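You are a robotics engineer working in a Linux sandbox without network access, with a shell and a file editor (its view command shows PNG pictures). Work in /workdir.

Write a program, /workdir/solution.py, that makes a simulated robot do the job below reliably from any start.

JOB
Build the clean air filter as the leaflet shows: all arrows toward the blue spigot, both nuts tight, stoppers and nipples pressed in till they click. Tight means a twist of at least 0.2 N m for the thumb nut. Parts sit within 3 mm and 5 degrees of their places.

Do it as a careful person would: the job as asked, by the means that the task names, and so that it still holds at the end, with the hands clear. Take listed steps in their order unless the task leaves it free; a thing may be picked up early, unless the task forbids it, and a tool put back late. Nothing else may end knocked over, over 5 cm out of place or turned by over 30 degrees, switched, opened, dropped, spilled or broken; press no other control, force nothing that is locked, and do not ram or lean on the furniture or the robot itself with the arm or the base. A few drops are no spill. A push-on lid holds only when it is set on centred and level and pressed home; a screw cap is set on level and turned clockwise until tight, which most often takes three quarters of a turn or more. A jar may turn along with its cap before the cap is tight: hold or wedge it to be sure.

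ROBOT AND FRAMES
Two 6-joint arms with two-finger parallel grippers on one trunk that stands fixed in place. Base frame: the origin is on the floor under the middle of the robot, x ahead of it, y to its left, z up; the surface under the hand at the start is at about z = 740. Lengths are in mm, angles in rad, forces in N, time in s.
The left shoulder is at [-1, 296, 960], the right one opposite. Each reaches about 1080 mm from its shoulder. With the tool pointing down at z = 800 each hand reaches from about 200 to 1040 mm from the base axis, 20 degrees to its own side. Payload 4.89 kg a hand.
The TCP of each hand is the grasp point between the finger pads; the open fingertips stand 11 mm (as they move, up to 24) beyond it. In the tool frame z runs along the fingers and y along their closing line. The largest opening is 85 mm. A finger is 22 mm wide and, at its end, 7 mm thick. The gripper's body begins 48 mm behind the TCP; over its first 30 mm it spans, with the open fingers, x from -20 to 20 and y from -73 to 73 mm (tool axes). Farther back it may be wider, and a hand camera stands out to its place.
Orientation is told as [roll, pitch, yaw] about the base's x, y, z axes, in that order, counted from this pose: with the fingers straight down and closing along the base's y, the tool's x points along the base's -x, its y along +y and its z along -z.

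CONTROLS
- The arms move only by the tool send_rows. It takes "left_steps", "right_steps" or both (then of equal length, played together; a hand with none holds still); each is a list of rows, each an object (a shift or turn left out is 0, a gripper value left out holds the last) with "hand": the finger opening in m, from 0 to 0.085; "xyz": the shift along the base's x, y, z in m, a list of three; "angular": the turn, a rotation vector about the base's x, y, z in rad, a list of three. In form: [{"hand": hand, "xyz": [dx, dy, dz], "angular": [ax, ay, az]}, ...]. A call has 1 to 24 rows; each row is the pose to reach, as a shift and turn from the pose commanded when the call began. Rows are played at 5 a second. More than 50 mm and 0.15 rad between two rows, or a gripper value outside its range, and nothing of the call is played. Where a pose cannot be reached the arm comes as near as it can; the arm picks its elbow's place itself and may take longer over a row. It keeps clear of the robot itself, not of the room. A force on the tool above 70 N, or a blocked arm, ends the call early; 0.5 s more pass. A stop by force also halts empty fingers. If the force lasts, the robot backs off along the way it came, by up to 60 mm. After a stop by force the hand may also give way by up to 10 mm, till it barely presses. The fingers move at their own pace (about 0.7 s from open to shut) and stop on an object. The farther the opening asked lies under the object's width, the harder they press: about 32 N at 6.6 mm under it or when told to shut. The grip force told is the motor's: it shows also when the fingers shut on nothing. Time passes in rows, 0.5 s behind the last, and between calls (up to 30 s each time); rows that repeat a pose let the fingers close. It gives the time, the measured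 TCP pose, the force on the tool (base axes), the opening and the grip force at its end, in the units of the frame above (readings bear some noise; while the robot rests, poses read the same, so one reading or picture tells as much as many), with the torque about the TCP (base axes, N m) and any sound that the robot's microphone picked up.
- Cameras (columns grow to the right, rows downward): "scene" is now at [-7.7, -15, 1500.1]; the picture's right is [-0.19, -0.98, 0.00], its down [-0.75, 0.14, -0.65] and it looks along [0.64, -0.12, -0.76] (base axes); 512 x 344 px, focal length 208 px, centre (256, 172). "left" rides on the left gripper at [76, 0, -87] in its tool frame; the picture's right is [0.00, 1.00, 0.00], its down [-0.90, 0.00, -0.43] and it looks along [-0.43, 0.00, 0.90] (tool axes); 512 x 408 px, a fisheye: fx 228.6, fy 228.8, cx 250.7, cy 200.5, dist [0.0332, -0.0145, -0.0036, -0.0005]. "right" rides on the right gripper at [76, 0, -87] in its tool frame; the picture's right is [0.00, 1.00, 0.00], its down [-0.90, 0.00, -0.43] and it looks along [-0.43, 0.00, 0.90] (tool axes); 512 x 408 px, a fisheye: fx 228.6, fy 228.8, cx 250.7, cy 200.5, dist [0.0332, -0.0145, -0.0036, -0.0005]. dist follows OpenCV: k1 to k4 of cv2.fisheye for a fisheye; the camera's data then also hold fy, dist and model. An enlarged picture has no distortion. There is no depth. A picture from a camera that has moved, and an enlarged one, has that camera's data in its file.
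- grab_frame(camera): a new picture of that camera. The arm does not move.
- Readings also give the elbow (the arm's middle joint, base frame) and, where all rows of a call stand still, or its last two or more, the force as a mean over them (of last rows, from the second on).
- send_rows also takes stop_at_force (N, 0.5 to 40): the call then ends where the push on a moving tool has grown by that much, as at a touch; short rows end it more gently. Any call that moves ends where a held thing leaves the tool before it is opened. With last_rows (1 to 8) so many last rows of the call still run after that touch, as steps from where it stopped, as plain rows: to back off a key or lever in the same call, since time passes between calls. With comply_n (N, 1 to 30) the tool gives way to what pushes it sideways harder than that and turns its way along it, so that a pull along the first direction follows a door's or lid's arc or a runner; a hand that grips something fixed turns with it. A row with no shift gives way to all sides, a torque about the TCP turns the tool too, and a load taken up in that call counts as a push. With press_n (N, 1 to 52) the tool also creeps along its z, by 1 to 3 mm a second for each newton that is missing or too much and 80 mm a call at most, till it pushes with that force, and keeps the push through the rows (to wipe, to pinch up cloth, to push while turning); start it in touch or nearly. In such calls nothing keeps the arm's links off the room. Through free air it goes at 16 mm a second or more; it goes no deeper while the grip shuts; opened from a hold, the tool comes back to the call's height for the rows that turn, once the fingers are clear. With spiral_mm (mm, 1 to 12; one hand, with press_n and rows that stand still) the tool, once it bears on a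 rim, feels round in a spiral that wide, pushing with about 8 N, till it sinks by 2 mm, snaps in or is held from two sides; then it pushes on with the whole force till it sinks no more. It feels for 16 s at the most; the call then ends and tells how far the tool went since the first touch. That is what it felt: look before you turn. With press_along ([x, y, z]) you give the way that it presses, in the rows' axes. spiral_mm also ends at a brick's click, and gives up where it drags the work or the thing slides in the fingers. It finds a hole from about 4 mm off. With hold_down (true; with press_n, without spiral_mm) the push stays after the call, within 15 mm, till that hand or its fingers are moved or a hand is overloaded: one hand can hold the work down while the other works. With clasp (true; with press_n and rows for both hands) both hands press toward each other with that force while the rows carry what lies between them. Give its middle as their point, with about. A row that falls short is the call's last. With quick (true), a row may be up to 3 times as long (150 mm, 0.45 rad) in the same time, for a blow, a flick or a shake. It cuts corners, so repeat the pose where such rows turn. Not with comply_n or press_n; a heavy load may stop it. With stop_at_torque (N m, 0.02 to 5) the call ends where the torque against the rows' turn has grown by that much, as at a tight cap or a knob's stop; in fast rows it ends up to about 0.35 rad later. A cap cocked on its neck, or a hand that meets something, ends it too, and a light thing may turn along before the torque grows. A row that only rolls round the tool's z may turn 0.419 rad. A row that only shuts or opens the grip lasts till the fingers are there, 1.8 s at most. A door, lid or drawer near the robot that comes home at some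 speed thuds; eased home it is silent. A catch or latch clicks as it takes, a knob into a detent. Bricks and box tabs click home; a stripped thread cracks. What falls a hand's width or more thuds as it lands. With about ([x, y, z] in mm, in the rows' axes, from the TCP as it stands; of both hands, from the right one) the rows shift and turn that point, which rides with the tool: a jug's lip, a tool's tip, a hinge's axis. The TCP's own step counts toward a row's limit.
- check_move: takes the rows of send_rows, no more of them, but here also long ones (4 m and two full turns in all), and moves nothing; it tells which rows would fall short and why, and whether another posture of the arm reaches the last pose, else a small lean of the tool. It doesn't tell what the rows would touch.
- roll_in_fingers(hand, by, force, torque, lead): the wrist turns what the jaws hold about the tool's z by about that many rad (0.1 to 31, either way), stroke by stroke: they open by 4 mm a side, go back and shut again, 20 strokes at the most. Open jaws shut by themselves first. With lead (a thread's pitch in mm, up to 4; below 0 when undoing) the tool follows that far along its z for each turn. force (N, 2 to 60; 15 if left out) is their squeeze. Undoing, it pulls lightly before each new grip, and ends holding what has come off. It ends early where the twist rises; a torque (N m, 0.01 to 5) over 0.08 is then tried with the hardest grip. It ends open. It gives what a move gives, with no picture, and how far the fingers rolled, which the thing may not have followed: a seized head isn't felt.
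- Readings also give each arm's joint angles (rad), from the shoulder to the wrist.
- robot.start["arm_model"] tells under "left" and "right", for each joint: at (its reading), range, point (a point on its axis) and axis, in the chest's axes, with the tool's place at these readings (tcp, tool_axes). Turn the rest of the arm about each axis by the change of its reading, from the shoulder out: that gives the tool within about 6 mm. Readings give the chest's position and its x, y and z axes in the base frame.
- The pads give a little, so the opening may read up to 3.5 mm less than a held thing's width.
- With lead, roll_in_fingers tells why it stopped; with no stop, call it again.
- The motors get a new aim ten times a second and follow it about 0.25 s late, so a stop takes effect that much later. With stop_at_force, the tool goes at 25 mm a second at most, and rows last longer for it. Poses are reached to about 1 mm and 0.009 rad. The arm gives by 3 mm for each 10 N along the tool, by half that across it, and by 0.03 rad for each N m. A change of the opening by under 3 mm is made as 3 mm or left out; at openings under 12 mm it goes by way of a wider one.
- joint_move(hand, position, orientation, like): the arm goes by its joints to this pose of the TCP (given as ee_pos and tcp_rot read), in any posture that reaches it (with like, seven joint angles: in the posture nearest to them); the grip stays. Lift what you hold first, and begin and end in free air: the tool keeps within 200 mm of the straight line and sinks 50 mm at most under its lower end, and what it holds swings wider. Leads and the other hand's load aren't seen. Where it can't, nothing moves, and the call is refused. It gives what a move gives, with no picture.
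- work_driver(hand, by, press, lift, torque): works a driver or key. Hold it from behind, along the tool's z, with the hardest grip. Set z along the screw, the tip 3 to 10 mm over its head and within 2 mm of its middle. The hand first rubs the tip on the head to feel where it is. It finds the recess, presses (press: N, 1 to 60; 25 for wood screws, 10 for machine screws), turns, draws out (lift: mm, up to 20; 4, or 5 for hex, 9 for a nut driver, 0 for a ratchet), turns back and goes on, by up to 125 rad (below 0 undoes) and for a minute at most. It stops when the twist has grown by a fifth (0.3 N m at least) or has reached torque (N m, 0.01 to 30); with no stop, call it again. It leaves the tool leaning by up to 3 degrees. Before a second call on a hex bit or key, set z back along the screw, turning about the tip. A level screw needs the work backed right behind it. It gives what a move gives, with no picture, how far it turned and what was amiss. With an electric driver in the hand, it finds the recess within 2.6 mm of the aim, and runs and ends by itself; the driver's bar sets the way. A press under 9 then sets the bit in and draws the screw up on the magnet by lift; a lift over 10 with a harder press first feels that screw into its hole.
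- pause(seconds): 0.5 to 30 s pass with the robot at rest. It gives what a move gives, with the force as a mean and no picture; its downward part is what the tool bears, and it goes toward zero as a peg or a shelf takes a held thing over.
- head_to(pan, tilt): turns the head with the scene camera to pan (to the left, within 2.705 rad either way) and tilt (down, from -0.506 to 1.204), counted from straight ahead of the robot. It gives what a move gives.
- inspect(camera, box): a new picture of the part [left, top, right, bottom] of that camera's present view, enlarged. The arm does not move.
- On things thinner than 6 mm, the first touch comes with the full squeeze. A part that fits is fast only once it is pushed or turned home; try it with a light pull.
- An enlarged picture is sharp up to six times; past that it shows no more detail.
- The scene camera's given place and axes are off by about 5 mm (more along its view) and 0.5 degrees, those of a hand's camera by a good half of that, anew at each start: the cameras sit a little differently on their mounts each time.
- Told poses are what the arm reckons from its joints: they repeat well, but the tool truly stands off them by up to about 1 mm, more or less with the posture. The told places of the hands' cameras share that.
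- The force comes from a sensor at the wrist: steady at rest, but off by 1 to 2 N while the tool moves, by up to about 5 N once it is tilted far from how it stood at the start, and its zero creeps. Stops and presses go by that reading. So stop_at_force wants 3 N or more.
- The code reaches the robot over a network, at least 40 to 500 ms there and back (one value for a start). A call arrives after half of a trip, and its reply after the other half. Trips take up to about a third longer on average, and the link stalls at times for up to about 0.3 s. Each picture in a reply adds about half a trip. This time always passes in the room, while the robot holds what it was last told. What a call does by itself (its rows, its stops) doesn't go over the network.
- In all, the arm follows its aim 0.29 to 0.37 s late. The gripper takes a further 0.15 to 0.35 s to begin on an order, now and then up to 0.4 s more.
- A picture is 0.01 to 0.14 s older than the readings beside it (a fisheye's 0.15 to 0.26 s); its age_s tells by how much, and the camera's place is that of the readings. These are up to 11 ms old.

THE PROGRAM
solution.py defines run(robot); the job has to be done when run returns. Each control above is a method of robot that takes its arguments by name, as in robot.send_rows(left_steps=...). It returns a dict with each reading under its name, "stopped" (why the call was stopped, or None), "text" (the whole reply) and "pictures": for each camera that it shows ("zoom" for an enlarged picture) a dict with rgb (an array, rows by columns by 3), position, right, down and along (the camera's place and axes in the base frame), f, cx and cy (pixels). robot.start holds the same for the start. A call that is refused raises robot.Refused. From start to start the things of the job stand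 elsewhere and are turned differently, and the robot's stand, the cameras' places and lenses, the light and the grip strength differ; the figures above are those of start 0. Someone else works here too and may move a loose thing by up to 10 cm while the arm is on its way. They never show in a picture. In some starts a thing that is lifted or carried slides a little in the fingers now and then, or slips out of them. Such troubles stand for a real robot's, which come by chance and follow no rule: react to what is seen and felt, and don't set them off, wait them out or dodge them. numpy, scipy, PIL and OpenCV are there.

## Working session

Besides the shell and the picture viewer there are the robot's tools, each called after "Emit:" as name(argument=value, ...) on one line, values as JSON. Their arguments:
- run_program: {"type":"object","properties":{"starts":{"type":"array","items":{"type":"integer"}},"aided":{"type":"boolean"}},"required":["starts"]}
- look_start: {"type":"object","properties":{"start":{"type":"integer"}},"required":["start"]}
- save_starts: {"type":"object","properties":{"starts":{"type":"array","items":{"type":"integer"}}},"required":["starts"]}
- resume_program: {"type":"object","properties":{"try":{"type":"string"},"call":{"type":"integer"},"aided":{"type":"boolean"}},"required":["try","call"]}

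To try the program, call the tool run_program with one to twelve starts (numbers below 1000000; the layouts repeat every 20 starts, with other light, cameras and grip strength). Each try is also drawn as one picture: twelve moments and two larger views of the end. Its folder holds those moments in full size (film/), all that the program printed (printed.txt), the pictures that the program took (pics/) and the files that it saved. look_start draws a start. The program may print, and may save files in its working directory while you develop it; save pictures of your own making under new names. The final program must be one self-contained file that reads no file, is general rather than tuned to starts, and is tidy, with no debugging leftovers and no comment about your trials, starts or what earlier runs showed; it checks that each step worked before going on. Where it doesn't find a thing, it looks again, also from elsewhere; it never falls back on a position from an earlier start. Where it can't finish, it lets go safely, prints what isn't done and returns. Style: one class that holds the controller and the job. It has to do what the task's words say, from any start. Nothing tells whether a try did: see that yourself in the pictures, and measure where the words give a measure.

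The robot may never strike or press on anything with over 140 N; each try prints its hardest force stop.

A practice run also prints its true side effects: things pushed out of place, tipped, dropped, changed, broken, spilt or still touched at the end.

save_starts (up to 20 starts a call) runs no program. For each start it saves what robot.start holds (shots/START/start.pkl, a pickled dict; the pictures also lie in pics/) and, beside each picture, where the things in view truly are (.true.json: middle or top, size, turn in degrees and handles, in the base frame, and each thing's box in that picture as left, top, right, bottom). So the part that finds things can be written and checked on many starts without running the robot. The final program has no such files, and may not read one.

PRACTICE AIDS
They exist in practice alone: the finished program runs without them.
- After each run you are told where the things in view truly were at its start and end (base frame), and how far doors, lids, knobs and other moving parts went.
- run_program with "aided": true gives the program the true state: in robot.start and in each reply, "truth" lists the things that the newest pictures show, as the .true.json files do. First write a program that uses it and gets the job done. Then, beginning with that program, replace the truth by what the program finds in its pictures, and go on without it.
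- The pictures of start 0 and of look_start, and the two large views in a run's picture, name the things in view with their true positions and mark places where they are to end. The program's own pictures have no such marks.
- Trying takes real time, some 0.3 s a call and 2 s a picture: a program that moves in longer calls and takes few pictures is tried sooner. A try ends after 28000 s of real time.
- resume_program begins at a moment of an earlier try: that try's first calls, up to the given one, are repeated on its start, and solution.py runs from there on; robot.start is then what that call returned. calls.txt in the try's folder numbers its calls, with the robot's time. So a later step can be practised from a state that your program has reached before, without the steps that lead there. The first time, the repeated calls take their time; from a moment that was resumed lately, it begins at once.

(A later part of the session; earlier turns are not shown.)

```bash
cd /workdir; cat src/30_vision.py src/40_find.py
```

```text
# ---------------------------------------------------------------- pictures

def project(pic, points):
    """The pixels at which points of the base frame show in a picture."""
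    c = (points - pic.pose[:3, 3]) @ pic.pose[:3, :3]
    if pic.dist is None:
        scale = 1 / np.maximum(c[..., 2], 1.0)
    else:
        r = np.maximum(np.hypot(c[..., 0], c[..., 1]), 1e-9)
        theta = np.minimum(np.arctan2(r, c[..., 2]), 1.4)
        scale = theta * np.polyval([*pic.dist[::-1], 1], theta ** 2) / r
    return c[..., :2] * scale[..., None] * pic.focal + pic.centre


def in_view(pic, points, boxes=()):
    """Which points fall inside the picture and are hidden neither by the hand nor by the boxes."""
    uv, eye = project(pic, points), pic.pose[:3, 3]
    inside = ((uv > 3) & (uv < np.array(pic.rgb.shape[1::-1]) - 4)).all(-1)
    inside &= unit(points - eye) @ pic.pose[:3, 2] > 0.48
    return inside & ~hidden(points, eye, [*pic.hand_boxes, *boxes])


def sample(image, uv):
    flat = uv.reshape(-1, 2).astype(np.float32)
    rows = np.resize(flat, (len(flat) // 1024 + 1, 1024, 2))
    values = cv2.remap(image, rows, None, cv2.INTER_LINEAR)
    return values.reshape(-1, *image.shape[2:])[:len(flat)].reshape(*uv.shape[:-1], *image.shape[2:])


def colours_at(pic, points):
    return sample(pic.rgb, project(pic, points))


def edge_field(rgb, blur):
    """For each pixel the strength (0 to 1) of a sharp edge, as a vector at twice the angle of its normal."""
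    smooth = cv2.GaussianBlur(rgb, (0, 0), blur)
    gx, gy = cv2.Scharr(smooth, -1, 1, 0, scale=1 / 32), cv2.Scharr(smooth, -1, 0, 1, scale=1 / 32)
    doubled = np.stack([(gx * gx - gy * gy).sum(-1), 2 * (gx * gy).sum(-1)], -1)
    power = np.linalg.norm(doubled, axis=-1) + 1e-6
    strength = np.sqrt(power)
    noise = 2.5 * np.median(strength[smooth.sum(-1) > 20]) + 0.2
    window = np.ones((2 * round(1.5 * blur) + 1,) * 2, np.uint8)
    wide = np.ones((2 * round(4 * blur) + 1,) * 2, np.uint8)
    ridge = strength - cv2.morphologyEx(strength, cv2.MORPH_OPEN, wide)
    peak = cv2.GaussianBlur(cv2.dilate(ridge, window), (0, 0), blur)
    return doubled * (ridge / (peak + noise) / power)[..., None]


def edge_response(pic, uv, normals, blur=1.0):
    if blur not in pic.fields:
        pic.fields[blur] = edge_field(pic.rgb, blur)
    field = sample(pic.fields[blur], uv)
    nx, ny = normals[..., 0], normals[..., 1]
    return field[..., 0] * (nx * nx - ny * ny) + field[..., 1] * 2 * nx * ny


def visible_edges(pic, edges, pose, boxes=()):
    rows = edges(apply(inv(pose), pic.pose[:3, 3]))
    return rows[in_view(pic, apply(pose, rows[:, :3]), boxes)]


def draw_edges(pic, rows, poses):
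    """Pixels and normals of model edges, for one pose or a stack of poses."""
    turned = np.swapaxes(poses[..., :3, :3], -1, -2)
    points = rows[:, :3] @ turned + poses[..., None, :3, 3]
    uv = project(pic, points)
    along = unit(project(pic, points + 0.2 * rows[:, 3:] @ turned) - uv)
    return uv, along[..., ::-1] * [1, -1]


def nearest_edges(pic, uv, normals, reach):
    """For each point, the offset along its normal to the most likely edge, and that edge's strength."""
    offsets = np.arange(-np.ceil(2 * reach) - 1, np.ceil(2 * reach) + 1.5)
    response = edge_response(pic, uv[:, None] + offsets[:, None] * normals[:, None], normals[:, None])
    left, mid, right = response[:, :-2], response[:, 1:-1], response[:, 2:]
    peaks = np.where((mid >= left) & (mid > right), np.maximum(mid, 0), 0)
    i, k = np.arange(len(uv)), (peaks * np.exp(-0.5 * (offsets[1:-1] / reach) ** 2)).argmax(1)
    bend = np.minimum(left[i, k] - 2 * mid[i, k] + right[i, k], -1e-6)
    return offsets[1:-1][k] + np.clip(0.5 * (left[i, k] - right[i, k]) / bend, -1, 1), peaks[i, k]


def adjust(pics, draw, spread, reach):
    """Finds the parameters that lay draw(parameters) on the pictures' edges; spread is their prior deviation.

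    Returns them and the share of the drawn edges that the pictures confirm.
    """
    spread = np.asarray(spread, float)
    free, x = np.flatnonzero(spread), np.zeros(len(spread))
    for reach in np.geomspace(max(reach, 1.5), 1.5, 7):
        drawn = draw(x)
        uv, normals = (np.vstack(column) for column in zip(*drawn))
        found = [nearest_edges(pic, *d, reach) for pic, d in zip(pics, drawn)]
        offset, strength = (np.concatenate(column) for column in zip(*found))
        moved = [np.vstack([d[0] for d in draw(x + 0.01 * np.eye(len(x))[i])]) for i in free]
        slope = np.stack([((m - uv) * normals).sum(1) / 0.01 for m in moved], 1)
        step, prior = np.zeros(len(free)), spread[free] ** -2.0
        for _ in range(6):
            weight = 0.3 * strength ** 2 / (1 + ((offset - slope @ step) / reach) ** 2) ** 2
            step = np.linalg.solve(slope.T * weight @ slope + np.diag(prior), slope.T @ (weight * offset) - prior * x[free])
        x[free] += step
    return x, float(np.mean(np.minimum(strength / 0.4, 1) * np.exp(-0.5 * ((offset - slope @ step) / 1.3) ** 2)))


FLAT = (10, 10, 0, 0, 0, 10)


def fit(pics, edges, pose, spread=FLAT, reach=2.0, axes=np.eye(3), boxes=()):
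    """Refines a pose that is right to about reach mm. Returns it and its score from 0 to 1."""
    seen = [(pic, visible_edges(pic, edges, pose, boxes)) for pic in pics]
    seen = [(pic, rows) for pic, rows in seen if len(rows) > 15]
    if not seen:
        return pose, 0.0
    pixels = max(reach * pic.focal[0] / distance(pic.pose, pose) for pic, _ in seen)
    step, score = adjust([pic for pic, _ in seen],
                         lambda x: [draw_edges(pic, rows, nudged(pose, x, axes)) for pic, rows in seen], spread, pixels)
    return nudged(pose, step, axes), score


def best_of(pics, edges, pose, steps, blur, axes=np.eye(3), boxes=()):
    """Of the poses that the steps lead to, the one whose edges the pictures show best."""
    poses = np.array([nudged(pose, np.array(step, float), axes) for step in steps])
    total = np.zeros(len(poses))
    for pic in pics:
        rows = visible_edges(pic, edges, pose, boxes)
        if len(rows):
            rows = rows[::len(rows) // 150 + 1]
            total += edge_response(pic, *draw_edges(pic, rows, poses), blur).sum(1)
    return poses[total.argmax()]


def track(pics, edges, pose, limits, axes=np.eye(3), boxes=()):
    """Like fit, for a pose that may be off by up to the limits. Where these are wide, a grid is searched first."""
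    lines = [np.linspace(-limit, limit, 2 * round(limit / step) + 1) if limit > 4 else [0]
             for limit, step in zip(limits, (1.5, 1.5, 1.5, 4, 4, 4))]
    guess = best_of(pics, edges, pose, list(product(*lines)), 2.0, axes, boxes)
    near, far = (fit(pics, edges, start, np.divide(limits, 3), 1.5, axes, boxes) for start in (pose, guess))
    return far if far[1] > near[1] + 0.05 else near


def plane_grid(middle, radius, z, res):
    steps = np.arange(-radius, radius, res)
    ys, xs = np.meshgrid(steps, steps, indexing="ij")
    return np.stack([middle[0] + xs, middle[1] + ys, 0 * xs + z], -1)


def plane_edges(pics, middle, radius, z, res, boxes=()):
    """The edges that the pictures show on the level plane at z, as complex numbers on a grid."""
    grid = plane_grid(middle, radius, z, res)
    field, views = np.zeros(grid.shape[:2], np.complex64), np.zeros(grid.shape[:2], np.float32)
    for pic in pics:
        coarse = in_view(pic, grid[2::4, 2::4], boxes).astype(np.uint8)
        seen = cv2.erode(cv2.resize(coarse, grid.shape[:2], interpolation=cv2.INTER_NEAREST), np.ones((3, 3)))
        if seen.sum() > 100:
            pixel = abs(pic.pose[2, 3] - z) / pic.focal[0]
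            image = sample(cv2.GaussianBlur(pic.rgb, (0, 0), max(0.4 * res / pixel, 0.3)), project(pic, grid))
            field += edge_field(image, 1.0) @ [1, 1j] * seen
            views += seen
    return Thing(grid=grid, res=res, field=field / np.maximum(views, 1))


def match(plane, rows, yaws, count):
    """Searches a plane for a flat edge pattern. Returns up to count poses, the best first."""
    side, res = len(plane.grid), plane.res
    size = fft.next_fast_len(side + int(np.abs(rows[:, :2]).max() * 1.2 / res))
    spectrum = fft.fft2(plane.field, (size, size))
    best, best_yaw = np.zeros((side, side), np.float32), np.zeros((side, side))
    for yaw in yaws:
        spin = np.exp(1j * np.radians(yaw))
        where, along = (rows[:, 0] + 1j * rows[:, 1]) * spin / res, (rows[:, 3] + 1j * rows[:, 4]) * spin
        pattern = np.zeros((size, size), np.complex64)
        np.add.at(pattern, (np.rint(where.imag).astype(int), np.rint(where.real).astype(int)), -along ** 2 / len(rows))
        score = fft.ifft2(spectrum * fft.fft2(pattern).conj()).real[:side, :side]
        best_yaw[score > best] = yaw
        best = np.maximum(best, score)
    peaks = np.argwhere((best == cv2.dilate(best, np.ones((2 * round(5 / res) + 1,) * 2))) & (best > 0.12))
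    peaks = sorted(map(tuple, peaks), key=lambda peak: -best[peak])[:count]
    return [shift(*plane.grid[peak]) @ turn(Z, best_yaw[peak]) for peak in peaks]


def picture_of(shot, mount=np.eye(4), tool=None, opening=85):
    """A camera's picture, with the camera's pose corrected by the error of its mount."""
    pose = shift(*shot["position"])
    pose[:3, :3] = Rotation.from_matrix(np.stack([shot["right"], shot["down"], shot["along"]], 1)).as_matrix()
    hand = [] if tool is None else placed_boxes(tool, finger_boxes(opening) + PALM_BOXES)
    dist = shot.get("dist")
    return Thing(rgb=shot["rgb"].astype(np.float32), pose=pose @ mount, dist=dist, fields={},
                 focal=np.array([shot["f"], shot.get("fy", shot["f"])]),
                 centre=np.array([shot["cx"], shot["cy"]]) - (0.5 if dist is None else 0.7),
                 hand_boxes=[(back, half + 0.8) for back, half in hand])


def locate(pics, edges, middle, radius, z, res, yaws):
    """The pose and the score of the best fit of a level, flat edge model anywhere around the middle."""
    rows = edges(500 * Z)
    guesses = match(plane_edges(pics, middle, radius, z, res), rows[rows[:, 2] == 0], yaws, 4)
    return max((fit(pics, edges, guess, reach=2.5 * res) for guess in guesses), key=lambda f: f[1], default=(None, 0.0))


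# ---------------------------------------------------------------- finding things

def find_fixtures(pics):
    """The poses of the table, the leaflet, the housing and the block, or None if one of them is in doubt."""
    found = {"table": locate(pics, EDGES["table"], (700, -100), 850, TABLE_Z, 5.0, np.arange(-12, 12.5))}
    table = found["table"][0]
    if table is None:
        return None
    for kind, height in (("housing", 68), ("block", 16)):
        found[kind] = locate(pics, EDGES[kind], table[:2, 3] - (100, 0), 380, TABLE_Z + height, 2.5, np.arange(0, 180, 2))
    steps = [(x, y, 0, 0, 0, a) for x, y, a in product(range(-90, 91, 9), range(-135, 136, 9), range(-12, 13, 3))]
    leaflet = best_of(pics[-2:], EDGES["leaflet"], table @ shift(130, 0, 4) @ turn(Y, 29), steps, 2.0)
    found["leaflet"] = fit(pics, EDGES["leaflet"], leaflet, reach=8)
    if min(score for _, score in found.values()) < 0.45:
        return None
    poses = {kind: pose for kind, (pose, _) in found.items()}
    return {**poses, "housing": red_to_blue(pics, "housing", poses["housing"])}


def red_to_blue(pics, kind, pose):
    """The pose of the housing or the cover, turned round if need be so that its red and blue marks fit."""
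    def agreement(guess):
        marks = apply(guess, RED_AND_BLUE[kind])
        return sum(colours_at(pic, marks) @ [1, 0, -1] @ ([1, -1] * in_view(pic, marks)) for pic in pics)

    return max((pose, pose @ turn(Z, 180)), key=agreement)


def fit_mount(pics, edges, poses):
    """Fits the error of a camera's mount together with the poses of the flat marks that its pictures show."""
    error, score = np.eye(4), 0.0
    for reach in (6.0, 2.0):
        boxes = [placed_boxes(poses[0], BOXES["housing"]) if i else [] for i in range(len(poses))]
        seen = [(pic, i, visible_edges(pic, edges[i], pose, boxes[i])) for pic in pics for i, pose in enumerate(poses)]
        seen = [view for view in seen if len(view[2]) > 15]
        if len(seen) < 4:
            return error, poses, 0.0

        def draw(x, seen=seen, error=error, poses=poses):
            mount = nudged(error, x[:6])
            return [draw_edges(Thing(**{**vars(pic), "pose": pic.pose @ mount}), rows, nudged(poses[i], x[6 + 6 * i:12 + 6 * i]))
                    for pic, i, rows in seen]

        x, score = adjust([view[0] for view in seen], draw, [3, 3, 4, 0.4, 0.4, 0.4] + [5, 5, 0.1, 0, 0, 2] * len(poses), reach)
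        error, poses = nudged(error, x[:6]), [nudged(pose, x[6 + 6 * i:12 + 6 * i]) for i, pose in enumerate(poses)]
    return error, poses, score


def table_colour(pic, table, boxes):
    """The log colour of the bare table in a picture."""
    ground = apply(table, [(x, y, 0) for x, y in product(range(-335, 340, 12), range(-485, 490, 12))])
    ground = ground[in_view(pic, ground, boxes)]
    return np.median(np.log(colours_at(pic, ground) + 2), 0) if len(ground) else np.full(3, np.nan)


def silhouette(pic, kind, pose):
    """The log colours of the pixels inside a turned part's outline, and of those just around it."""
    mask = np.zeros(pic.rgb.shape[:2], np.uint8)
    rings = [apply(pose, circle(r, z, 2)[:, :3]) for z, r in PROFILES[kind]]
    for pair in zip(rings, rings[1:]):
        cv2.fillConvexPoly(mask, cv2.convexHull(np.rint(project(pic, np.vstack(pair))).astype(np.int32)), 1)
    scale = pic.focal[0] / distance(pic.pose, pose)
    inside, outside = (cv2.distanceTransform(m, cv2.DIST_L2, 3) / scale for m in (mask, 1 - mask))
    return np.log(pic.rgb[inside > 1.2] + 2), np.log(pic.rgb[(outside > 1.2) & (outside < 4)] + 2)


def look_of(pic, kind, pose, ground):
    """How a part looks, as in STEPS, and how well its colour fills its outline (0 to 1)."""
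    if kind == "cartridge":
        face = [(x, y, 30) for x in (-6.3, 6.3) for y in (-24, -21, -9, -5, 0, 5, 10, 15, 20, 25)]
        arrow = [(x, -15.2, 30) for x in (-3, 0, 2)]
        colour, other = (np.median(np.log(colours_at(pic, apply(pose, points)) + 2), 0) for points in (face, arrow))
        contrast = other[1] - colour[1]
        fill = float(abs(contrast) > 0.2)
    else:
        inside, around = silhouette(pic, kind, pose)
        if min(len(inside), len(around)) < 10:
            return np.zeros(3), 0.0
        colour, other = np.median(inside, 0), np.median(around, 0)
        alike = [(np.abs(c - colour).sum(1) < np.abs(c - ground - (other - ground).mean()).sum(1)).mean() for c in (inside, around)]
        contrast, fill = colour[1] - other[1], alike[0] - alike[1]
    tint = colour - ground
    return np.array([tint[0] - tint[1], tint[2] - tint[1], contrast]), fill


def unlikeness(look, step):
    return np.linalg.norm((look - step.look) * (1, 1, 0.5))


LYING = shift(z=8) @ turn(Y, 90)
RESTS = [("cartridge", shift(z=30), 60, 6), ("nut", shift(), 15, 360), ("stopper", LYING, 8, 10), ("nipple", LYING, 8, 8)]


def middle_of(part):
    return apply(part.pose, MIDDLES[part.kind])


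def find_parts(pic, middle, radius, ground, boxes):
    """The small parts that rest on the table around the middle."""
    parts = []
    for kind, rest, height, yaw_step in RESTS:
        rows = EDGES[kind](apply(inv(rest), 2000 * Z))
        rows = np.hstack([apply(rest, rows[:, :3]), rows[:, 3:] @ rest[:3, :3].T])
        plane = plane_edges([pic], middle, radius, TABLE_Z + height, 1.0, boxes)
        for guess in match(plane, rows[rows[:, 2] > height - 4], range(0, 360, yaw_step), 10):
            pose = shift(z=-height) @ guess @ rest
            for start in [pose, pose @ shift(z=14) @ turn(Y, 180)] if rest is LYING else [pose]:
                pose, score = fit([pic], EDGES[kind], start, reach=1.5, boxes=boxes)
                if score > 0.45 and in_view(pic, apply(pose, part_points(kind)), boxes).mean() > 0.75:
                    look, fill = look_of(pic, kind, pose, ground)
                    if fill > 0.6 and min(unlikeness(look, step) for step in STEPS if step.kind == kind) < 0.6:
                        parts.append(Thing(kind=kind, pose=pose, look=look, score=score * fill))
    return distinct(parts)


def distinct(parts):
    """Of parts that would overlap, only the one that was seen best."""
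    kept = []
    for part in sorted(parts, key=lambda p: -p.score - (p.kind in ("cartridge", "cover"))):
        if all(box_distances(middle_of(part)[None], placed_boxes(k.pose, BOXES[k.kind])).min() > 4 for k in kept):
            kept.append(part)
    return kept
```

```bash
cd /workdir; cat src/45_grasps.py src/50_control.py
```

```text
# ---------------------------------------------------------------- grasps

TILTS = (0, 15, -15, 30, -30, 40, -40, 50, -50)


def holds_of(kind, pose, cramped):
    """Lines to close the jaws along, each with the width, a cost, a point to aim at and how far to go beyond it.

    In cramped places a plug is also taken askew or off centre, which is good only for moving it out.
    """
    x, y, z = pose[:3, :3].T
    if kind == "cartridge":
        return [(x, 16, 0, apply(pose, 30 * Z), 19), (y, 55, 3, apply(pose, 30 * Z), 19)]
    if kind == "cover":
        return [(x, 36, 0, apply(pose, 22 * Z), 18)]
    if kind == "nut":
        return [(turn(Z, a)[:3, 0], 26, 0, apply(pose, 10 * Z), 5.5) for a in range(0, 180, 20)]
    side, length = unit(np.cross(Z, z)), PROFILES[kind][-1][0] + 8
    head, middle = apply(pose, 7 * Z), apply(pose, (length / 2 - 8) * Z)
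    if not cramped:
        return [(side, 16, 0, head, 7), (z, length, 5, middle, 7)]
    askew = [(turn(Z, a)[:3, :3] @ side, 16 + abs(a) / 8, abs(a) / 8, head + z * off, 7)
             for a, off in product((-38, -26, -13, 0, 13, 26, 38), (-5, 0, 5))]
    return askew + [(turn(Z, a)[:3, :3] @ z, length, 3 + abs(a) / 4, middle + side * off, 7)
                    for a, off in product((-12, 0, 12), (-5, 0, 5))]


def grasps_of(kind, pose, cramped=False):
    """Ways to grasp a part that rests at the pose: the tool's pose in the part's frame, and what each costs."""
    floor = apply(pose, part_points(kind))[:, 2].min() + (10 if kind == "cover" else 1)
    grasps = []
    for (across, width, cost, aim, depth), tilt in product(holds_of(kind, pose, cramped), TILTS):
        ahead = turn(across, tilt)[:3, :3] @ -Z
        sin, cos = abs(np.sin(np.radians(tilt))), np.cos(np.radians(tilt))
        tip, awkward = aim + ahead * min(depth, (aim[2] - floor - 11 * sin) / cos), abs(tilt) / 8
        if kind in PLUGS and not cramped and width == 16 and tilt > 0:
            tip, awkward = apply(pose, (11 * cos - 2) * Z) + (11 * sin - 7) * Z, abs(tilt - 40) / 10
        for flip, (gap, tight) in product((1, -1), ((14, 0), (7, 2))):
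            tool = shift(*(tip - fingertip(width) * ahead))
            tool[:3, :3] = np.stack([np.cross(flip * across, ahead), flip * across, ahead], 1)
            grasps.append(Thing(pose=inv(pose) @ tool, width=width, opening=width + gap, cost=cost + awkward + tight))
    return grasps


def spins(kind, pose):
    """The poses that are as good as this one for an upright part."""
    return [pose @ turn(Z, a) for a in range(0, 360, 20)] if kind in PROFILES else [pose]


def hover_over(pose, opening, load=None):
    """The tool pose above a grasp or a release from which the camera checks it."""
    return raised(shift(z=30) @ pose, TABLE_Z + 78, opening, load)


def lookout(kind, seat, grip, opening):
    """The tool pose above a seat from which the camera sees it past the held part, and not too flatly."""
    tool = seat @ inv(grip)
    tool = raised(shift(*-25 * tool[:2, 2]) @ tool, CRUISE_Z, opening, apply(grip, part_points(kind)))
    return shift(z=max(0.0, seat[2, 3] + 100 - (tool @ CAMERA)[2, 3])) @ tool


def visit_cost(hand, pose, opening, boxes):
    """How tight it is for the hand to come straight down to the pose; infinite if it cannot."""
    if clearances(hand, pose[None], opening, boxes)[0] < 0.5:
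        return np.inf
    top = raised(shift(z=70) @ pose, CRUISE_Z, opening)
    column = np.array([*(shift(z=z) @ pose for z in (6, 18, 35, 60)), top])
    gap = clearances(hand, column, opening, boxes).min()
    roll = abs(posture(hand, pose[None])[1][0])
    return np.inf if gap < 1.5 else max(0.0, 7 - gap) + 0.3 * roll


def release_cost(hand, kind, tool, width, boxes, seated):
    """Like visit_cost, for letting go of a part; a nut on its stud also needs the upright hand to turn."""
    if not seated:
        return visit_cost(hand, tool, width + 14, boxes)
    if kind == "nut":
        circling = np.array([tool @ turn(Z, a) for a in range(0, 360, 40)])
        gaps = clearances(hand, circling, width + 12, boxes)
        if tool[2, 2] > -0.9997 or gaps[gaps > -99].min(initial=99) < 0.5:
            return np.inf
    return visit_cost(hand, tool, width + 7, boxes)


def possible_picks(kind, pose, boxes, active, cramped=False):
    """The hands and grasps that can take a part from the pose, the best first."""
    picks = [Thing(hand=hand, grasp=grasp, tool=pose @ grasp.pose,
                   cost=grasp.cost + 1.5 * (hand != active) + visit_cost(hand, pose @ grasp.pose, grasp.opening, boxes))
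             for grasp, hand in product(grasps_of(kind, pose, cramped), SIDE)]
    return sorted((pick for pick in picks if pick.cost < np.inf), key=lambda pick: pick.cost)


def best_transfer(kind, picks, targets, boxes, room, seated):
    """The best of the picks for bringing a part to one of the target poses, or None."""
    best = Thing(cost=np.inf)
    for pick, target in product(picks, targets):
        hand, grasp = pick.hand, pick.grasp
        if pick.cost < best.cost - 0.3:
            tool = shift(z=4 * (seated and kind in PLUGS)) @ target @ grasp.pose
            cost = pick.cost + release_cost(hand, kind, tool, grasp.width, boxes, seated)
            if cost < best.cost:
                grip = inv(grasp.pose)
                end = lookout(kind, target, grip, grasp.width) if seated else tool
                if route(hand, pick.tool, end, grasp.width, room, apply(grip, part_points(kind))):
                    best = Thing(hand=hand, grasp=grasp, target=target, seated=seated, cost=cost)
    return best if best.cost < np.inf else None


def free_spots(table, boxes, near):
    """Places on the table with much room around them, the best first."""
    spots = apply(table, [(x, y, 0) for x, y in product(range(-290, 60, 20), range(-360, 380, 20))])
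    standing = [box for box in boxes if inv(box[0])[2, 3] > TABLE_Z]
    gap = box_distances(spots + 10 * Z, standing).min(0)
    merit = np.minimum(gap, 100) - 0.03 * np.linalg.norm(spots - near, axis=1) - 0.05 * np.linalg.norm(spots[:, :2] - (520, -50), axis=1)
    chosen = []
    for i in np.argsort(-merit):
        if gap[i] > 42 and all(np.linalg.norm(spots[i] - spot) > 70 for spot in chosen):
            chosen.append(spots[i])
    return chosen[:8]


def best_relay(kind, picks, targets, boxes, room, spots):
    """A transfer to a free place from which the part can then be brought to its seat, or None."""
    rest = next(rest for rest_kind, rest, *_ in RESTS if rest_kind == kind)
    for spot in spots:
        plans = []
        for yaw in [0] if kind == "nut" else range(0, 360, 45):
            laid = shift(*spot) @ turn(Z, yaw) @ rest
            first = best_transfer(kind, picks, [laid], boxes, room, False)
            second = first and best_transfer(kind, possible_picks(kind, laid, boxes, first.hand), targets, boxes, room, True)
            if second:
                first.cost += second.cost
                plans.append(first)
        if plans:
            return min(plans, key=lambda plan: plan.cost)
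    return None


class FilterBuilder:
    """Drives the robot and builds the filter. A step that goes wrong raises RuntimeError."""

    def __init__(self, robot):
        self.robot = robot
        self.state = robot.start
        self.mount = {hand: np.eye(4) for hand in SIDE}
        self.active = "left"
        self.fixtures = {}
        self.loose = []
        self.fitted = []
        self.held = None
        self.last_seen = None

    # ------------------------------------------------------------ moving

    def call(self, control, **arguments):
        """Uses one of the robot's controls and keeps its readings. Returns why it stopped, or None."""
        self.state = getattr(self.robot, control)(**arguments)
        return self.state["stopped"]

    def tool(self, hand):
        pose = shift(*self.state[f"{hand}_ee_pos"])
        pose[:3, :3] = Rotation.from_euler("xyz", self.state[f"{hand}_tcp_rot"]).as_matrix()
        return pose @ TOOL_DOWN

    def opening(self, hand):
        return self.state[f"{hand}_width"]

    def play(self, hand, poses, opening=None, **options):
        """Sends the poses as rows. Returns why the robot stopped, or None."""
        grip = {} if opening is None else {"hand": opening / 1000}
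        base = self.tool(hand)
        for first in range(0, len(poses), 24):
            batch = poses[first:first + 24]
            rows = [{"xyz": ((pose - base)[:3, 3] / 1000).tolist(), "angular": rotvec_between(base, pose).tolist(), **grip}
                    for pose in batch]
            if self.call("send_rows", **{f"{hand}_steps": rows}, **options):
                break
            base = batch[-1]
        return self.state["stopped"]

    def glide(self, hand, goal, step=45.0, **options):
        return self.play(hand, [*sweep(hand, self.tool(hand), goal, step), goal], **options)

    def settle(self, hand, goal, opening=None):
        """Goes straight to a pose nearby and corrects what the arm leaves over."""
        for _ in range(3):
            stopped = self.glide(hand, goal, opening=opening)
            if stopped:
                raise RuntimeError(stopped)
            if distance(self.tool(hand), goal) < 0.6:
                return

    def lower(self, hand, goal, force, beyond):
        """Goes straight down to a little beyond the goal, or until a touch. Returns the height left."""
        height = distance(self.tool(hand), goal)
        heights = [*np.linspace(height, 4, int(height / 20) + 2)[1:-1], *np.arange(min(height, 4), -beyond - 0.1, -2)]
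        stopped = self.play(hand, [shift(z=z) @ goal for z in heights], stop_at_force=force)
        if stopped and "as was asked" not in stopped:
            raise RuntimeError(stopped)
        return self.tool(hand)[2, 3] - goal[2, 3]

    def rise(self, hand, height):
        self.glide(hand, shift(z=height) @ self.tool(hand), 25)

    def grip(self, hand, opening):
        self.call("send_rows", **{f"{hand}_steps": [{"hand": opening / 1000}]})
        return self.opening(hand)

    def obstacles(self, without=None):
        return boxes_of(thing for thing in (*self.fixtures.values(), *self.loose, *self.fitted) if thing is not without)

    def load(self, hand):
        """Points on the part that the hand holds, in the tool's frame."""
        return apply(self.held.grip, part_points(self.held.part.kind)) if self.held and self.held.hand == hand else None

    def room(self):
        """What a travelling arm keeps clear of: the walls, the leaflet and a layer over everything on the table."""
        table, leaflet = self.fixtures["table"], self.fixtures["leaflet"]
        return boxes_of([table, leaflet]) + placed_boxes(table.pose, [(-350, 350, -500, 500, 0, CRUISE_Z - TABLE_Z - 14)])

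    def move(self, hand, goal, opening=None):
        for _ in range(3):
            rows = route(hand, self.tool(hand), goal, max(opening or 0, self.opening(hand)), self.room(), self.load(hand))
            stopped = self.play(hand, rows, opening) if rows else f"the {hand} arm has no clear way"
            if stopped:
                raise RuntimeError(stopped)
            if distance(self.tool(hand), goal) < 3 and degrees_between(self.tool(hand), goal) < 2:
                return
        raise RuntimeError(f"the {hand} arm falls short")

    def travel(self, hand, goal, opening=None):
        """Moves one hand to the goal, with the other one out of its way."""
        for other in set(SIDE) - {hand}:
            if distance(self.tool(other), PARK[other]) > 20:
                self.move(other, PARK[other])
        self.active = hand
        self.move(hand, goal, opening)

    # ------------------------------------------------------------ looking

    def snap(self, hand, point=None, radius=None):
        """A picture from the hand's camera: all that it sees, or enlarged around a point."""
        tool = self.tool(hand)
        if point is None:
            shot = self.robot.grab_frame(camera=hand)["pictures"][hand]
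        else:
            lens = picture_of(self.robot.start["pictures"][hand])
            lens.pose = tool @ CAMERA @ self.mount[hand]
            half = np.clip(lens.focal[0] * np.arctan(radius / np.linalg.norm(lens.pose[:3, 3] - point)), 30, 200)
            middle = np.clip(project(lens, point), half, np.array(lens.rgb.shape[1::-1]) - half)
            box = [round(value) for value in (*(middle - half), *(middle + half))]
            shot = self.robot.inspect(camera=hand, box=box)["pictures"]["zoom"]
        return picture_of(shot, self.mount[hand], tool, self.opening(hand))

    def go_view(self, point, range_, hands=tuple(SIDE), yaws=range(-135, 181, 45), leans=(0, 15, 30)):
        """Brings a camera to where it looks at the point from that far. Returns its hand, or None."""
        boxes, options = self.obstacles(), []
        leaflet = boxes_of([self.fixtures["leaflet"]])
        for hand in hands:
            views = list(product(yaws, leans))
            poses = np.array([shift(*point) @ turn(Z, yaw) @ turn(Y, -lean) @ shift(76 - 0.09 * range_, 0, range_ - 87)
                              @ TOOL_DOWN for yaw, lean in views])
            rolls = posture(hand, np.array([self.tool(hand), *poses]))[1]
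            for pose, (_, lean), roll, gap in zip(poses, views, rolls[1:], clearances(hand, poses, 85, boxes)):
                if gap > 15 and not hidden(np.asarray(point, float), (pose @ CAMERA)[:3, 3], leaflet):
                    options.append((lean + 4 * abs(roll - rolls[0]) + 10 * (hand != self.active), hand, pose))
        if not options:
            return None
        _, hand, pose = min(options, key=lambda option: option[0])
        self.travel(hand, pose, 85)
        return hand

    def find_room(self):
        """Finds the table, the leaflet, the housing and the block from high above."""
        pics = [picture_of(self.robot.start["pictures"][hand], tool=self.tool(hand)) for hand in SIDE]
        for ahead, pitch in ((440, 15), (540, 10), (400, 25)):
            for hand, y in (("left", 200), ("right", -290)):
                self.glide(hand, shift(ahead, y, 1200) @ turn(Y, -pitch) @ TOOL_DOWN, opening=85)
            pics += [self.snap(hand) for hand in SIDE]
            found = find_fixtures(pics)
            if found:
                self.fixtures = {kind: Thing(kind=kind, pose=pose) for kind, pose in found.items()}
                return
        raise RuntimeError("the table, the leaflet or the housing was not found")

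    def calibrate(self, hand):
        """Measures how the hand's camera sits on its mount, by looking at the housing and the block from all sides."""
        marks = [self.fixtures["housing"], self.fixtures["block"]]
        point = (marks[0].pose[:3, 3] + marks[1].pose[:3, 3]) / 2 + 50 * SIDE[hand] * Y
        views = [((-135, -90), 15, 250), ((0,), 30, 270), ((0,), 0, 190), ((90,), 15, 230), ((135, 160), 0, 270)]
        pics = [self.snap(hand) for yaws, lean, range_ in views
                if self.go_view(point, range_, [hand], np.multiply(yaws, SIDE[hand]), [lean])]
        error, poses, score = fit_mount(pics, [EDGES[mark.kind] for mark in marks], [mark.pose for mark in marks])
        if score < 0.5:
            raise RuntimeError(f"the {hand} camera could not be calibrated")
        self.mount[hand] = self.mount[hand] @ error
        for mark, pose in zip(marks, poses):
            mark.pose = pose
```

```bash
cd /workdir; cat src/60_job.py
```

```text
    def relocate(self, thing, point):
        """Looks around a point for the housing or the cover. Tells whether it was found."""
        hand = self.go_view(np.array([*point[:2], TABLE_Z]), 330)
        if hand is None:
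            return False
        pics, z = [self.snap(hand)], TABLE_Z + (68 if thing.kind == "housing" else 8)
        pose, score = locate(pics, EDGES[thing.kind], point, 330, z, 1.5, np.arange(0, 360, 1.5))
        self.note("relocate", thing.kind, score, pose, pose)
        if score < 0.45:
            return False
        thing.pose = red_to_blue(pics, thing.kind, pose)
        return True

    def search_points(self, near):
        """Places on the table to look at, the nearest first, and then again from between them."""
        table = self.fixtures["table"].pose
        for xs, ys in (((-230, 0), (-360, -120, 120, 360)), ((200,), (-360, 360)), ((-280, -115, 90), range(-420, 421, 210))):
            points = list(apply(table, [(x, y, 0) for x, y in product(xs, ys)]))
            while points:
                near = points.pop(np.argmin([np.linalg.norm(point - near) for point in points]))
                yield near

    def observe(self, point):
        """Looks down on a part of the table and notes the small parts there."""
        hand = self.go_view(point, 380)
        if hand:
            pic = self.snap(hand, point, 180)
            boxes = boxes_of(thing for thing in (*self.fixtures.values(), *self.loose, *self.fitted) if thing.kind in LARGE)
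            seen = find_parts(pic, point, 220, table_colour(pic, self.fixtures["table"].pose, boxes), boxes)
            self.loose = distinct(self.loose + seen)

    def wanted(self):
        return STEPS[len(self.fitted):]

    def named_parts(self):
        """Pairs the steps still to do with the loose parts that look most like theirs."""
        steps = self.wanted()
        costs = np.array([[unlikeness(part.look, step) - 0.2 * part.score if part.kind == step.kind else 9.0
                           for part in self.loose] + [0.5] * len(steps) for step in steps])
        return [(steps[i], self.loose[j]) for i, j in zip(*linear_sum_assignment(costs)) if j < len(self.loose)]

    def survey(self):
        """Looks for the parts that are not accounted for, first where one was last seen."""
        near = np.array([*self.last_seen[:2], TABLE_Z])
        if any(step.kind == "cover" for step in self.wanted()) and all(part.kind != "cover" for part in self.loose):
            cover = Thing(kind="cover", look=np.zeros(3), score=1.0)
            front = apply(self.fixtures["table"].pose, [(-240, y, 0) for y in (0, -200, 200)])
            if any(self.relocate(cover, point) for point in (*front, near)):
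                self.loose.append(cover)
        for point in (near, *self.search_points(near)):
            if len(self.named_parts()) == len(self.wanted()):
                return
            self.observe(point)

    def forget(self, part):
        self.loose = [other for other in self.loose if other is not part]
        self.last_seen = middle_of(part)

    def confirm(self, hand, part):
        """Takes a close look at a loose part and corrects its pose."""
        pic = self.snap(hand) if part.kind == "cover" else self.snap(hand, middle_of(part), 45)
        guesses = [part.pose] + [part.pose @ shift(z=14) @ turn(Y, 180)] * (part.kind in PLUGS)
        fits = [track([pic], EDGES[part.kind], guess, (9, 9, 0, 0, 0, 12), boxes=self.obstacles(part)) for guess in guesses]
        pose, score = max(fits, key=lambda f: f[1])
        self.note("confirm", part.kind, score, pose, part.pose)
        if score < 0.45:
            self.forget(part)
            raise RuntimeError("it is no longer where it was")
        part.pose = pose

    def seat_of(self, step):
        return self.fixtures["housing"].pose @ step.seat

    def move_filter(self, change):
        for thing in (self.fixtures["housing"], *self.fitted):
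            thing.pose = change @ thing.pose

    def measure_seat(self, hand, step):
        """Corrects the filter's pose from a picture of the housing, or of the cover on it. Tells whether it is there."""
        mark = next((part for part in self.fitted if part.kind == "cover"), self.fixtures["housing"])
        pic = self.snap(hand, self.seat_of(step)[:3, 3], 90) if mark.kind == "cover" else self.snap(hand)
        opaque = [part for part in self.fitted if part.kind in PROFILES]
        if self.held and step.kind != "cover":
            opaque.append(Thing(kind=step.kind, pose=self.tool(hand) @ self.held.grip))
        pose, score = track([pic], EDGES[mark.kind], mark.pose, (6, 6, 0, 0, 0, 1), boxes=boxes_of(opaque))
        self.note("seat", mark.kind, score, pose, mark.pose)
        if score > 0.4:
            self.move_filter(pose @ inv(mark.pose))
        return score > 0.4

    def measure_grip(self):
        """Corrects the pose of the held part in the hand."""
        hand, kind = self.held.hand, self.held.part.kind
        tool = self.tool(hand)
        pose, sight = tool @ self.held.grip, (tool @ turn(Y, -35))[:3, :3]
        pic = self.snap(hand) if kind == "cover" else self.snap(hand, apply(pose, MIDDLES[kind]), 45 if kind == "cartridge" else 28)
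        found, score = track([pic], EDGES[kind], pose, (6, 1.5, 4, 1, 12, 1) if kind in PLUGS else (10, 1.5, 12, 2, 16, 2), sight)
        self.note("grip", kind, score, inv(tool) @ found, self.held.grip)
        if score > 0.45:
            self.held.grip = inv(tool) @ found
        return score > 0.45

    def sees_seated(self, hand, step):
        """Whether the hand's camera shows the step's part on its seat."""
        seat = self.seat_of(step)
        pic = self.snap(hand) if step.kind == "cover" else self.snap(hand, apply(seat, MIDDLES[step.kind]), 45)
        boxes = boxes_of([self.fixtures["housing"]]) if step.kind == "cartridge" else ()
        pose, score = fit([pic], EDGES[step.kind], seat, (1.5, 1.5, 0.3, 0, 0, 0.5), boxes=boxes)
        self.note("seated", step.kind, score, pose, seat)
        return score > 0.35 and distance(pose, seat) < 3.5

    # ------------------------------------------------------------ handling

    def plan(self, part, step):
        """How to get the part to its seat: at once, or by way of a free place on the table."""
        boxes, room, targets = self.obstacles(part), self.room(), spins(part.kind, self.seat_of(step))
        picks = possible_picks(part.kind, part.pose, boxes, self.active)
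        plan = best_transfer(part.kind, picks, targets, boxes, room, True)
        if plan is None and part.kind != "cover":
            picks = picks or possible_picks(part.kind, part.pose, boxes, self.active, cramped=True)
            spots = free_spots(self.fixtures["table"].pose, boxes, part.pose[:3, 3])
            plan = best_relay(part.kind, picks, targets, boxes, room, spots)
        if plan is None:
            self.loose = []
            raise RuntimeError("no way to take it was found")
        return plan

    def pick_up(self, part, step):
        """Takes a loose part. Returns the plan that it was taken for."""
        for _ in range(3):
            plan, planned = self.plan(part, step), part.pose
            hand, grasp = plan.hand, plan.grasp
            self.travel(hand, hover_over(part.pose @ grasp.pose, grasp.opening), max(grasp.opening, 50))
            self.confirm(hand, part)
            if distance(planned, part.pose) < 4 and degrees_between(planned, part.pose) < 12:
                break
        goal = part.pose @ grasp.pose
        self.settle(hand, shift(z=self.tool(hand)[2, 3] - goal[2, 3]) @ goal, grasp.opening)
        self.forget(part)
        if self.lower(hand, goal, 6, beyond=0) > 2.5:
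            raise RuntimeError("the fingers met something on their way down")
        width = self.grip(hand, 0)
        self.note("grasp", part.kind, width, self.tool(hand), goal)
        if abs(width - grasp.width) > 5:
            self.grip(hand, grasp.opening)
            raise RuntimeError("the fingers did not close on it")
        self.held = Thing(hand=hand, part=part, grip=inv(self.tool(hand)) @ part.pose, width=width)
        self.rise(hand, 30)
        self.check_hold()
        return plan

    def check_hold(self):
        hand = self.held.hand
        if self.opening(hand) < self.held.width - 6:
            self.held, self.last_seen = None, self.tool(hand)[:3, 3]
            raise RuntimeError("it slipped out of the fingers")

    def let_go(self, gap):
        hand, self.held = self.held.hand, None
        self.grip(hand, min(self.opening(hand) + gap, 85))

    def set_down(self, target):
        """Puts the held part on the table."""
        held, hand = self.held, self.held.hand
        self.travel(hand, hover_over(target @ inv(held.grip), held.width, self.load(hand)))
        self.check_hold()
        self.measure_grip()
        goal = target @ inv(held.grip)
        self.settle(hand, shift(z=self.tool(hand)[2, 3] - goal[2, 3]) @ goal)
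        self.lower(hand, goal, 4, beyond=4)
        self.let_go(14)
        self.rise(hand, 60)
        held.part.pose = target
        self.loose.append(held.part)

    def insert(self, step, target):
        """Brings the held part down onto its seat; where it does not go in, it is measured anew and tried a little aside."""
        held, hand, housing = self.held, self.held.hand, self.fixtures["housing"]
        seat = inv(housing.pose) @ target
        for x, y in ((0, 0), (0, 0), (0, 0), (1, 0), (-1, 0), (0, 1), (0, -1), (2, 0), (-2, 0), (0, 2), (0, -2)):
            self.travel(hand, lookout(step.kind, housing.pose @ seat, held.grip, held.width))
            self.check_hold()
            if not self.measure_seat(hand, step):
                raise RuntimeError("the housing is not where it was")
            if not self.measure_grip():
                raise RuntimeError("it is not seen between the fingers")
            goal = housing.pose @ shift(x, y, STANDOFF[step.kind]) @ seat @ inv(held.grip)
            if step.kind == "nut" and degrees_between(goal, upright(goal)) < 4:
                goal = upright(goal)
            if release_cost(hand, step.kind, shift(z=3.5) @ goal, held.width - 2, self.obstacles(), True) == np.inf:
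                raise RuntimeError("it has slid too far in the fingers")
            self.glide(hand, shift(z=self.tool(hand)[2, 3] - goal[2, 3]) @ goal)
            self.settle(hand, shift(z=ENTRY[step.kind] + 7) @ goal)
            left = self.lower(hand, goal, 7, beyond=4)
            self.note("insert", step.kind, left, self.tool(hand), goal)
            self.check_hold()
            if left < 2.5:
                return
        raise RuntimeError("it would not go in")

    def tighten(self, step):
        """Screws down the nut that the hand holds on its stud."""
        hand = self.held.hand
        home = (self.seat_of(step) @ inv(self.held.grip))[2, 3]
        start = self.tool(hand)
        self.play(hand, [start] * 3, press_n=8)
        self.held = None
        for _ in range(6):
            self.call("roll_in_fingers", hand=hand, by=31, lead=1.25, torque=0.33)
            height = self.tool(hand)[2, 3] - home
            self.note("roll", "nut", height, self.tool(hand), start)
            if "rose to the torque" in self.state["text"] and height > -2.5:
                return
            if height < -1:
                self.rise(hand, -height)
        raise RuntimeError("it did not get tight")

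    def press_home(self, step):
        """Presses a plug that stands in its hole with the closed fingertips, till it clicks."""
        top, boxes = self.seat_of(step) @ shift(z=PROFILES[step.kind][-1][0] + fingertip(0)), self.obstacles()
        options = [(visit_cost(hand, pose, 0, boxes) + 3 * (hand != self.active), hand, pose)
                   for hand in SIDE for pose in (top @ turn(Z, a) @ TOOL_DOWN for a in range(0, 360, 30))]
        _, hand, goal = min(options, key=lambda option: option[0])
        self.travel(hand, shift(z=40) @ goal, 0)
        if not self.sees_seated(hand, step):
            raise RuntimeError("it does not stand in its hole")
        for force in (28, 38):
            self.settle(hand, shift(z=8) @ goal)
            stopped = self.play(hand, [shift(z=z) @ goal for z in np.arange(6, -16, -1.5)], stop_at_force=force)
            clicked, height = "snap" in self.state["text"], self.tool(hand)[2, 3] - goal[2, 3]
            self.note("press", step.kind, clicked, self.tool(hand), goal)
            self.rise(hand, 20)
            if clicked:
                return
        if not stopped or height > 1:
            raise RuntimeError("it did not click")

    def place(self, step):
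        """Fetches the step's part. Tells whether it is on its seat now, or has only been moved to a better place."""
        if len(self.named_parts()) < len(self.wanted()):
            self.survey()
        parts = [part for named, part in self.named_parts() if named.name == step.name]
        if not parts:
            raise RuntimeError("it was not found")
        plan = self.pick_up(min(parts, key=lambda part: distance(part.pose, self.seat_of(step))), step)
        if plan.seated:
            self.insert(step, plan.target)
        else:
            self.set_down(plan.target)
        return plan.seated

    def fasten(self, step):
        """Tightens, presses or just lets go of the part on its seat, and checks the result."""
        hand = self.active
        if self.held:
            self.tighten(step) if step.kind == "nut" else self.let_go(7)
            self.rise(hand, 45)
        if step.kind in PLUGS:
            self.press_home(step)
        elif not self.sees_seated(hand, step):
            raise RuntimeError("it is not seen in its place")

    def recover(self, step):
        """After a failed attempt, puts back what is still held and looks at the filter. Tells whether the part is in it."""
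        hand, housing = self.active, self.fixtures["housing"]
        self.rise(hand, 30)
        if self.held and self.opening(hand) > self.held.width - 6:
            self.set_down(self.held.part.pose)
        elif self.held:
            self.held, self.last_seen = None, self.tool(hand)[:3, 3]
        hand = self.go_view(self.seat_of(step)[:3, 3], 200)
        if hand and self.measure_seat(hand, step):
            return step.kind != "nut" and self.sees_seated(hand, step)
        found = Thing(kind="housing")
        if self.relocate(found, housing.pose[:3, 3]):
            self.move_filter(found.pose @ inv(housing.pose))
        return False

    def do_step(self, step):
        """Works on a step till it is done, looking anew after each attempt that went wrong."""
        troubled = False
        for _ in range(10):
            try:
                if (troubled and self.recover(step)) or self.place(step):
                    self.fasten(step)
                    self.fitted.append(Thing(kind=step.kind, pose=self.seat_of(step)))
                    return
                troubled = False
            except (RuntimeError, self.robot.Refused) as trouble:
                self.trouble(step, trouble)
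                troubled = True
        raise RuntimeError(f"gave up on the {step.name}")

    def trouble(self, step, trouble):
        print(f"{step.name}: {trouble}")

    def build(self):
        try:
            self.find_room()
            for hand in SIDE:
                self.calibrate(hand)
            self.last_seen = apply(self.fixtures["table"].pose, (-230, -360, 0))
            for step in STEPS:
                self.do_step(step)
        except (RuntimeError, self.robot.Refused) as trouble:
            print(trouble)
        for hand in SIDE:
            self.move(hand, PARK[hand], 85)
        print("Not done: " + ", ".join(step.name for step in self.wanted()) if self.wanted() else "The filter is built.")

    def note(self, *args):
        pass
```

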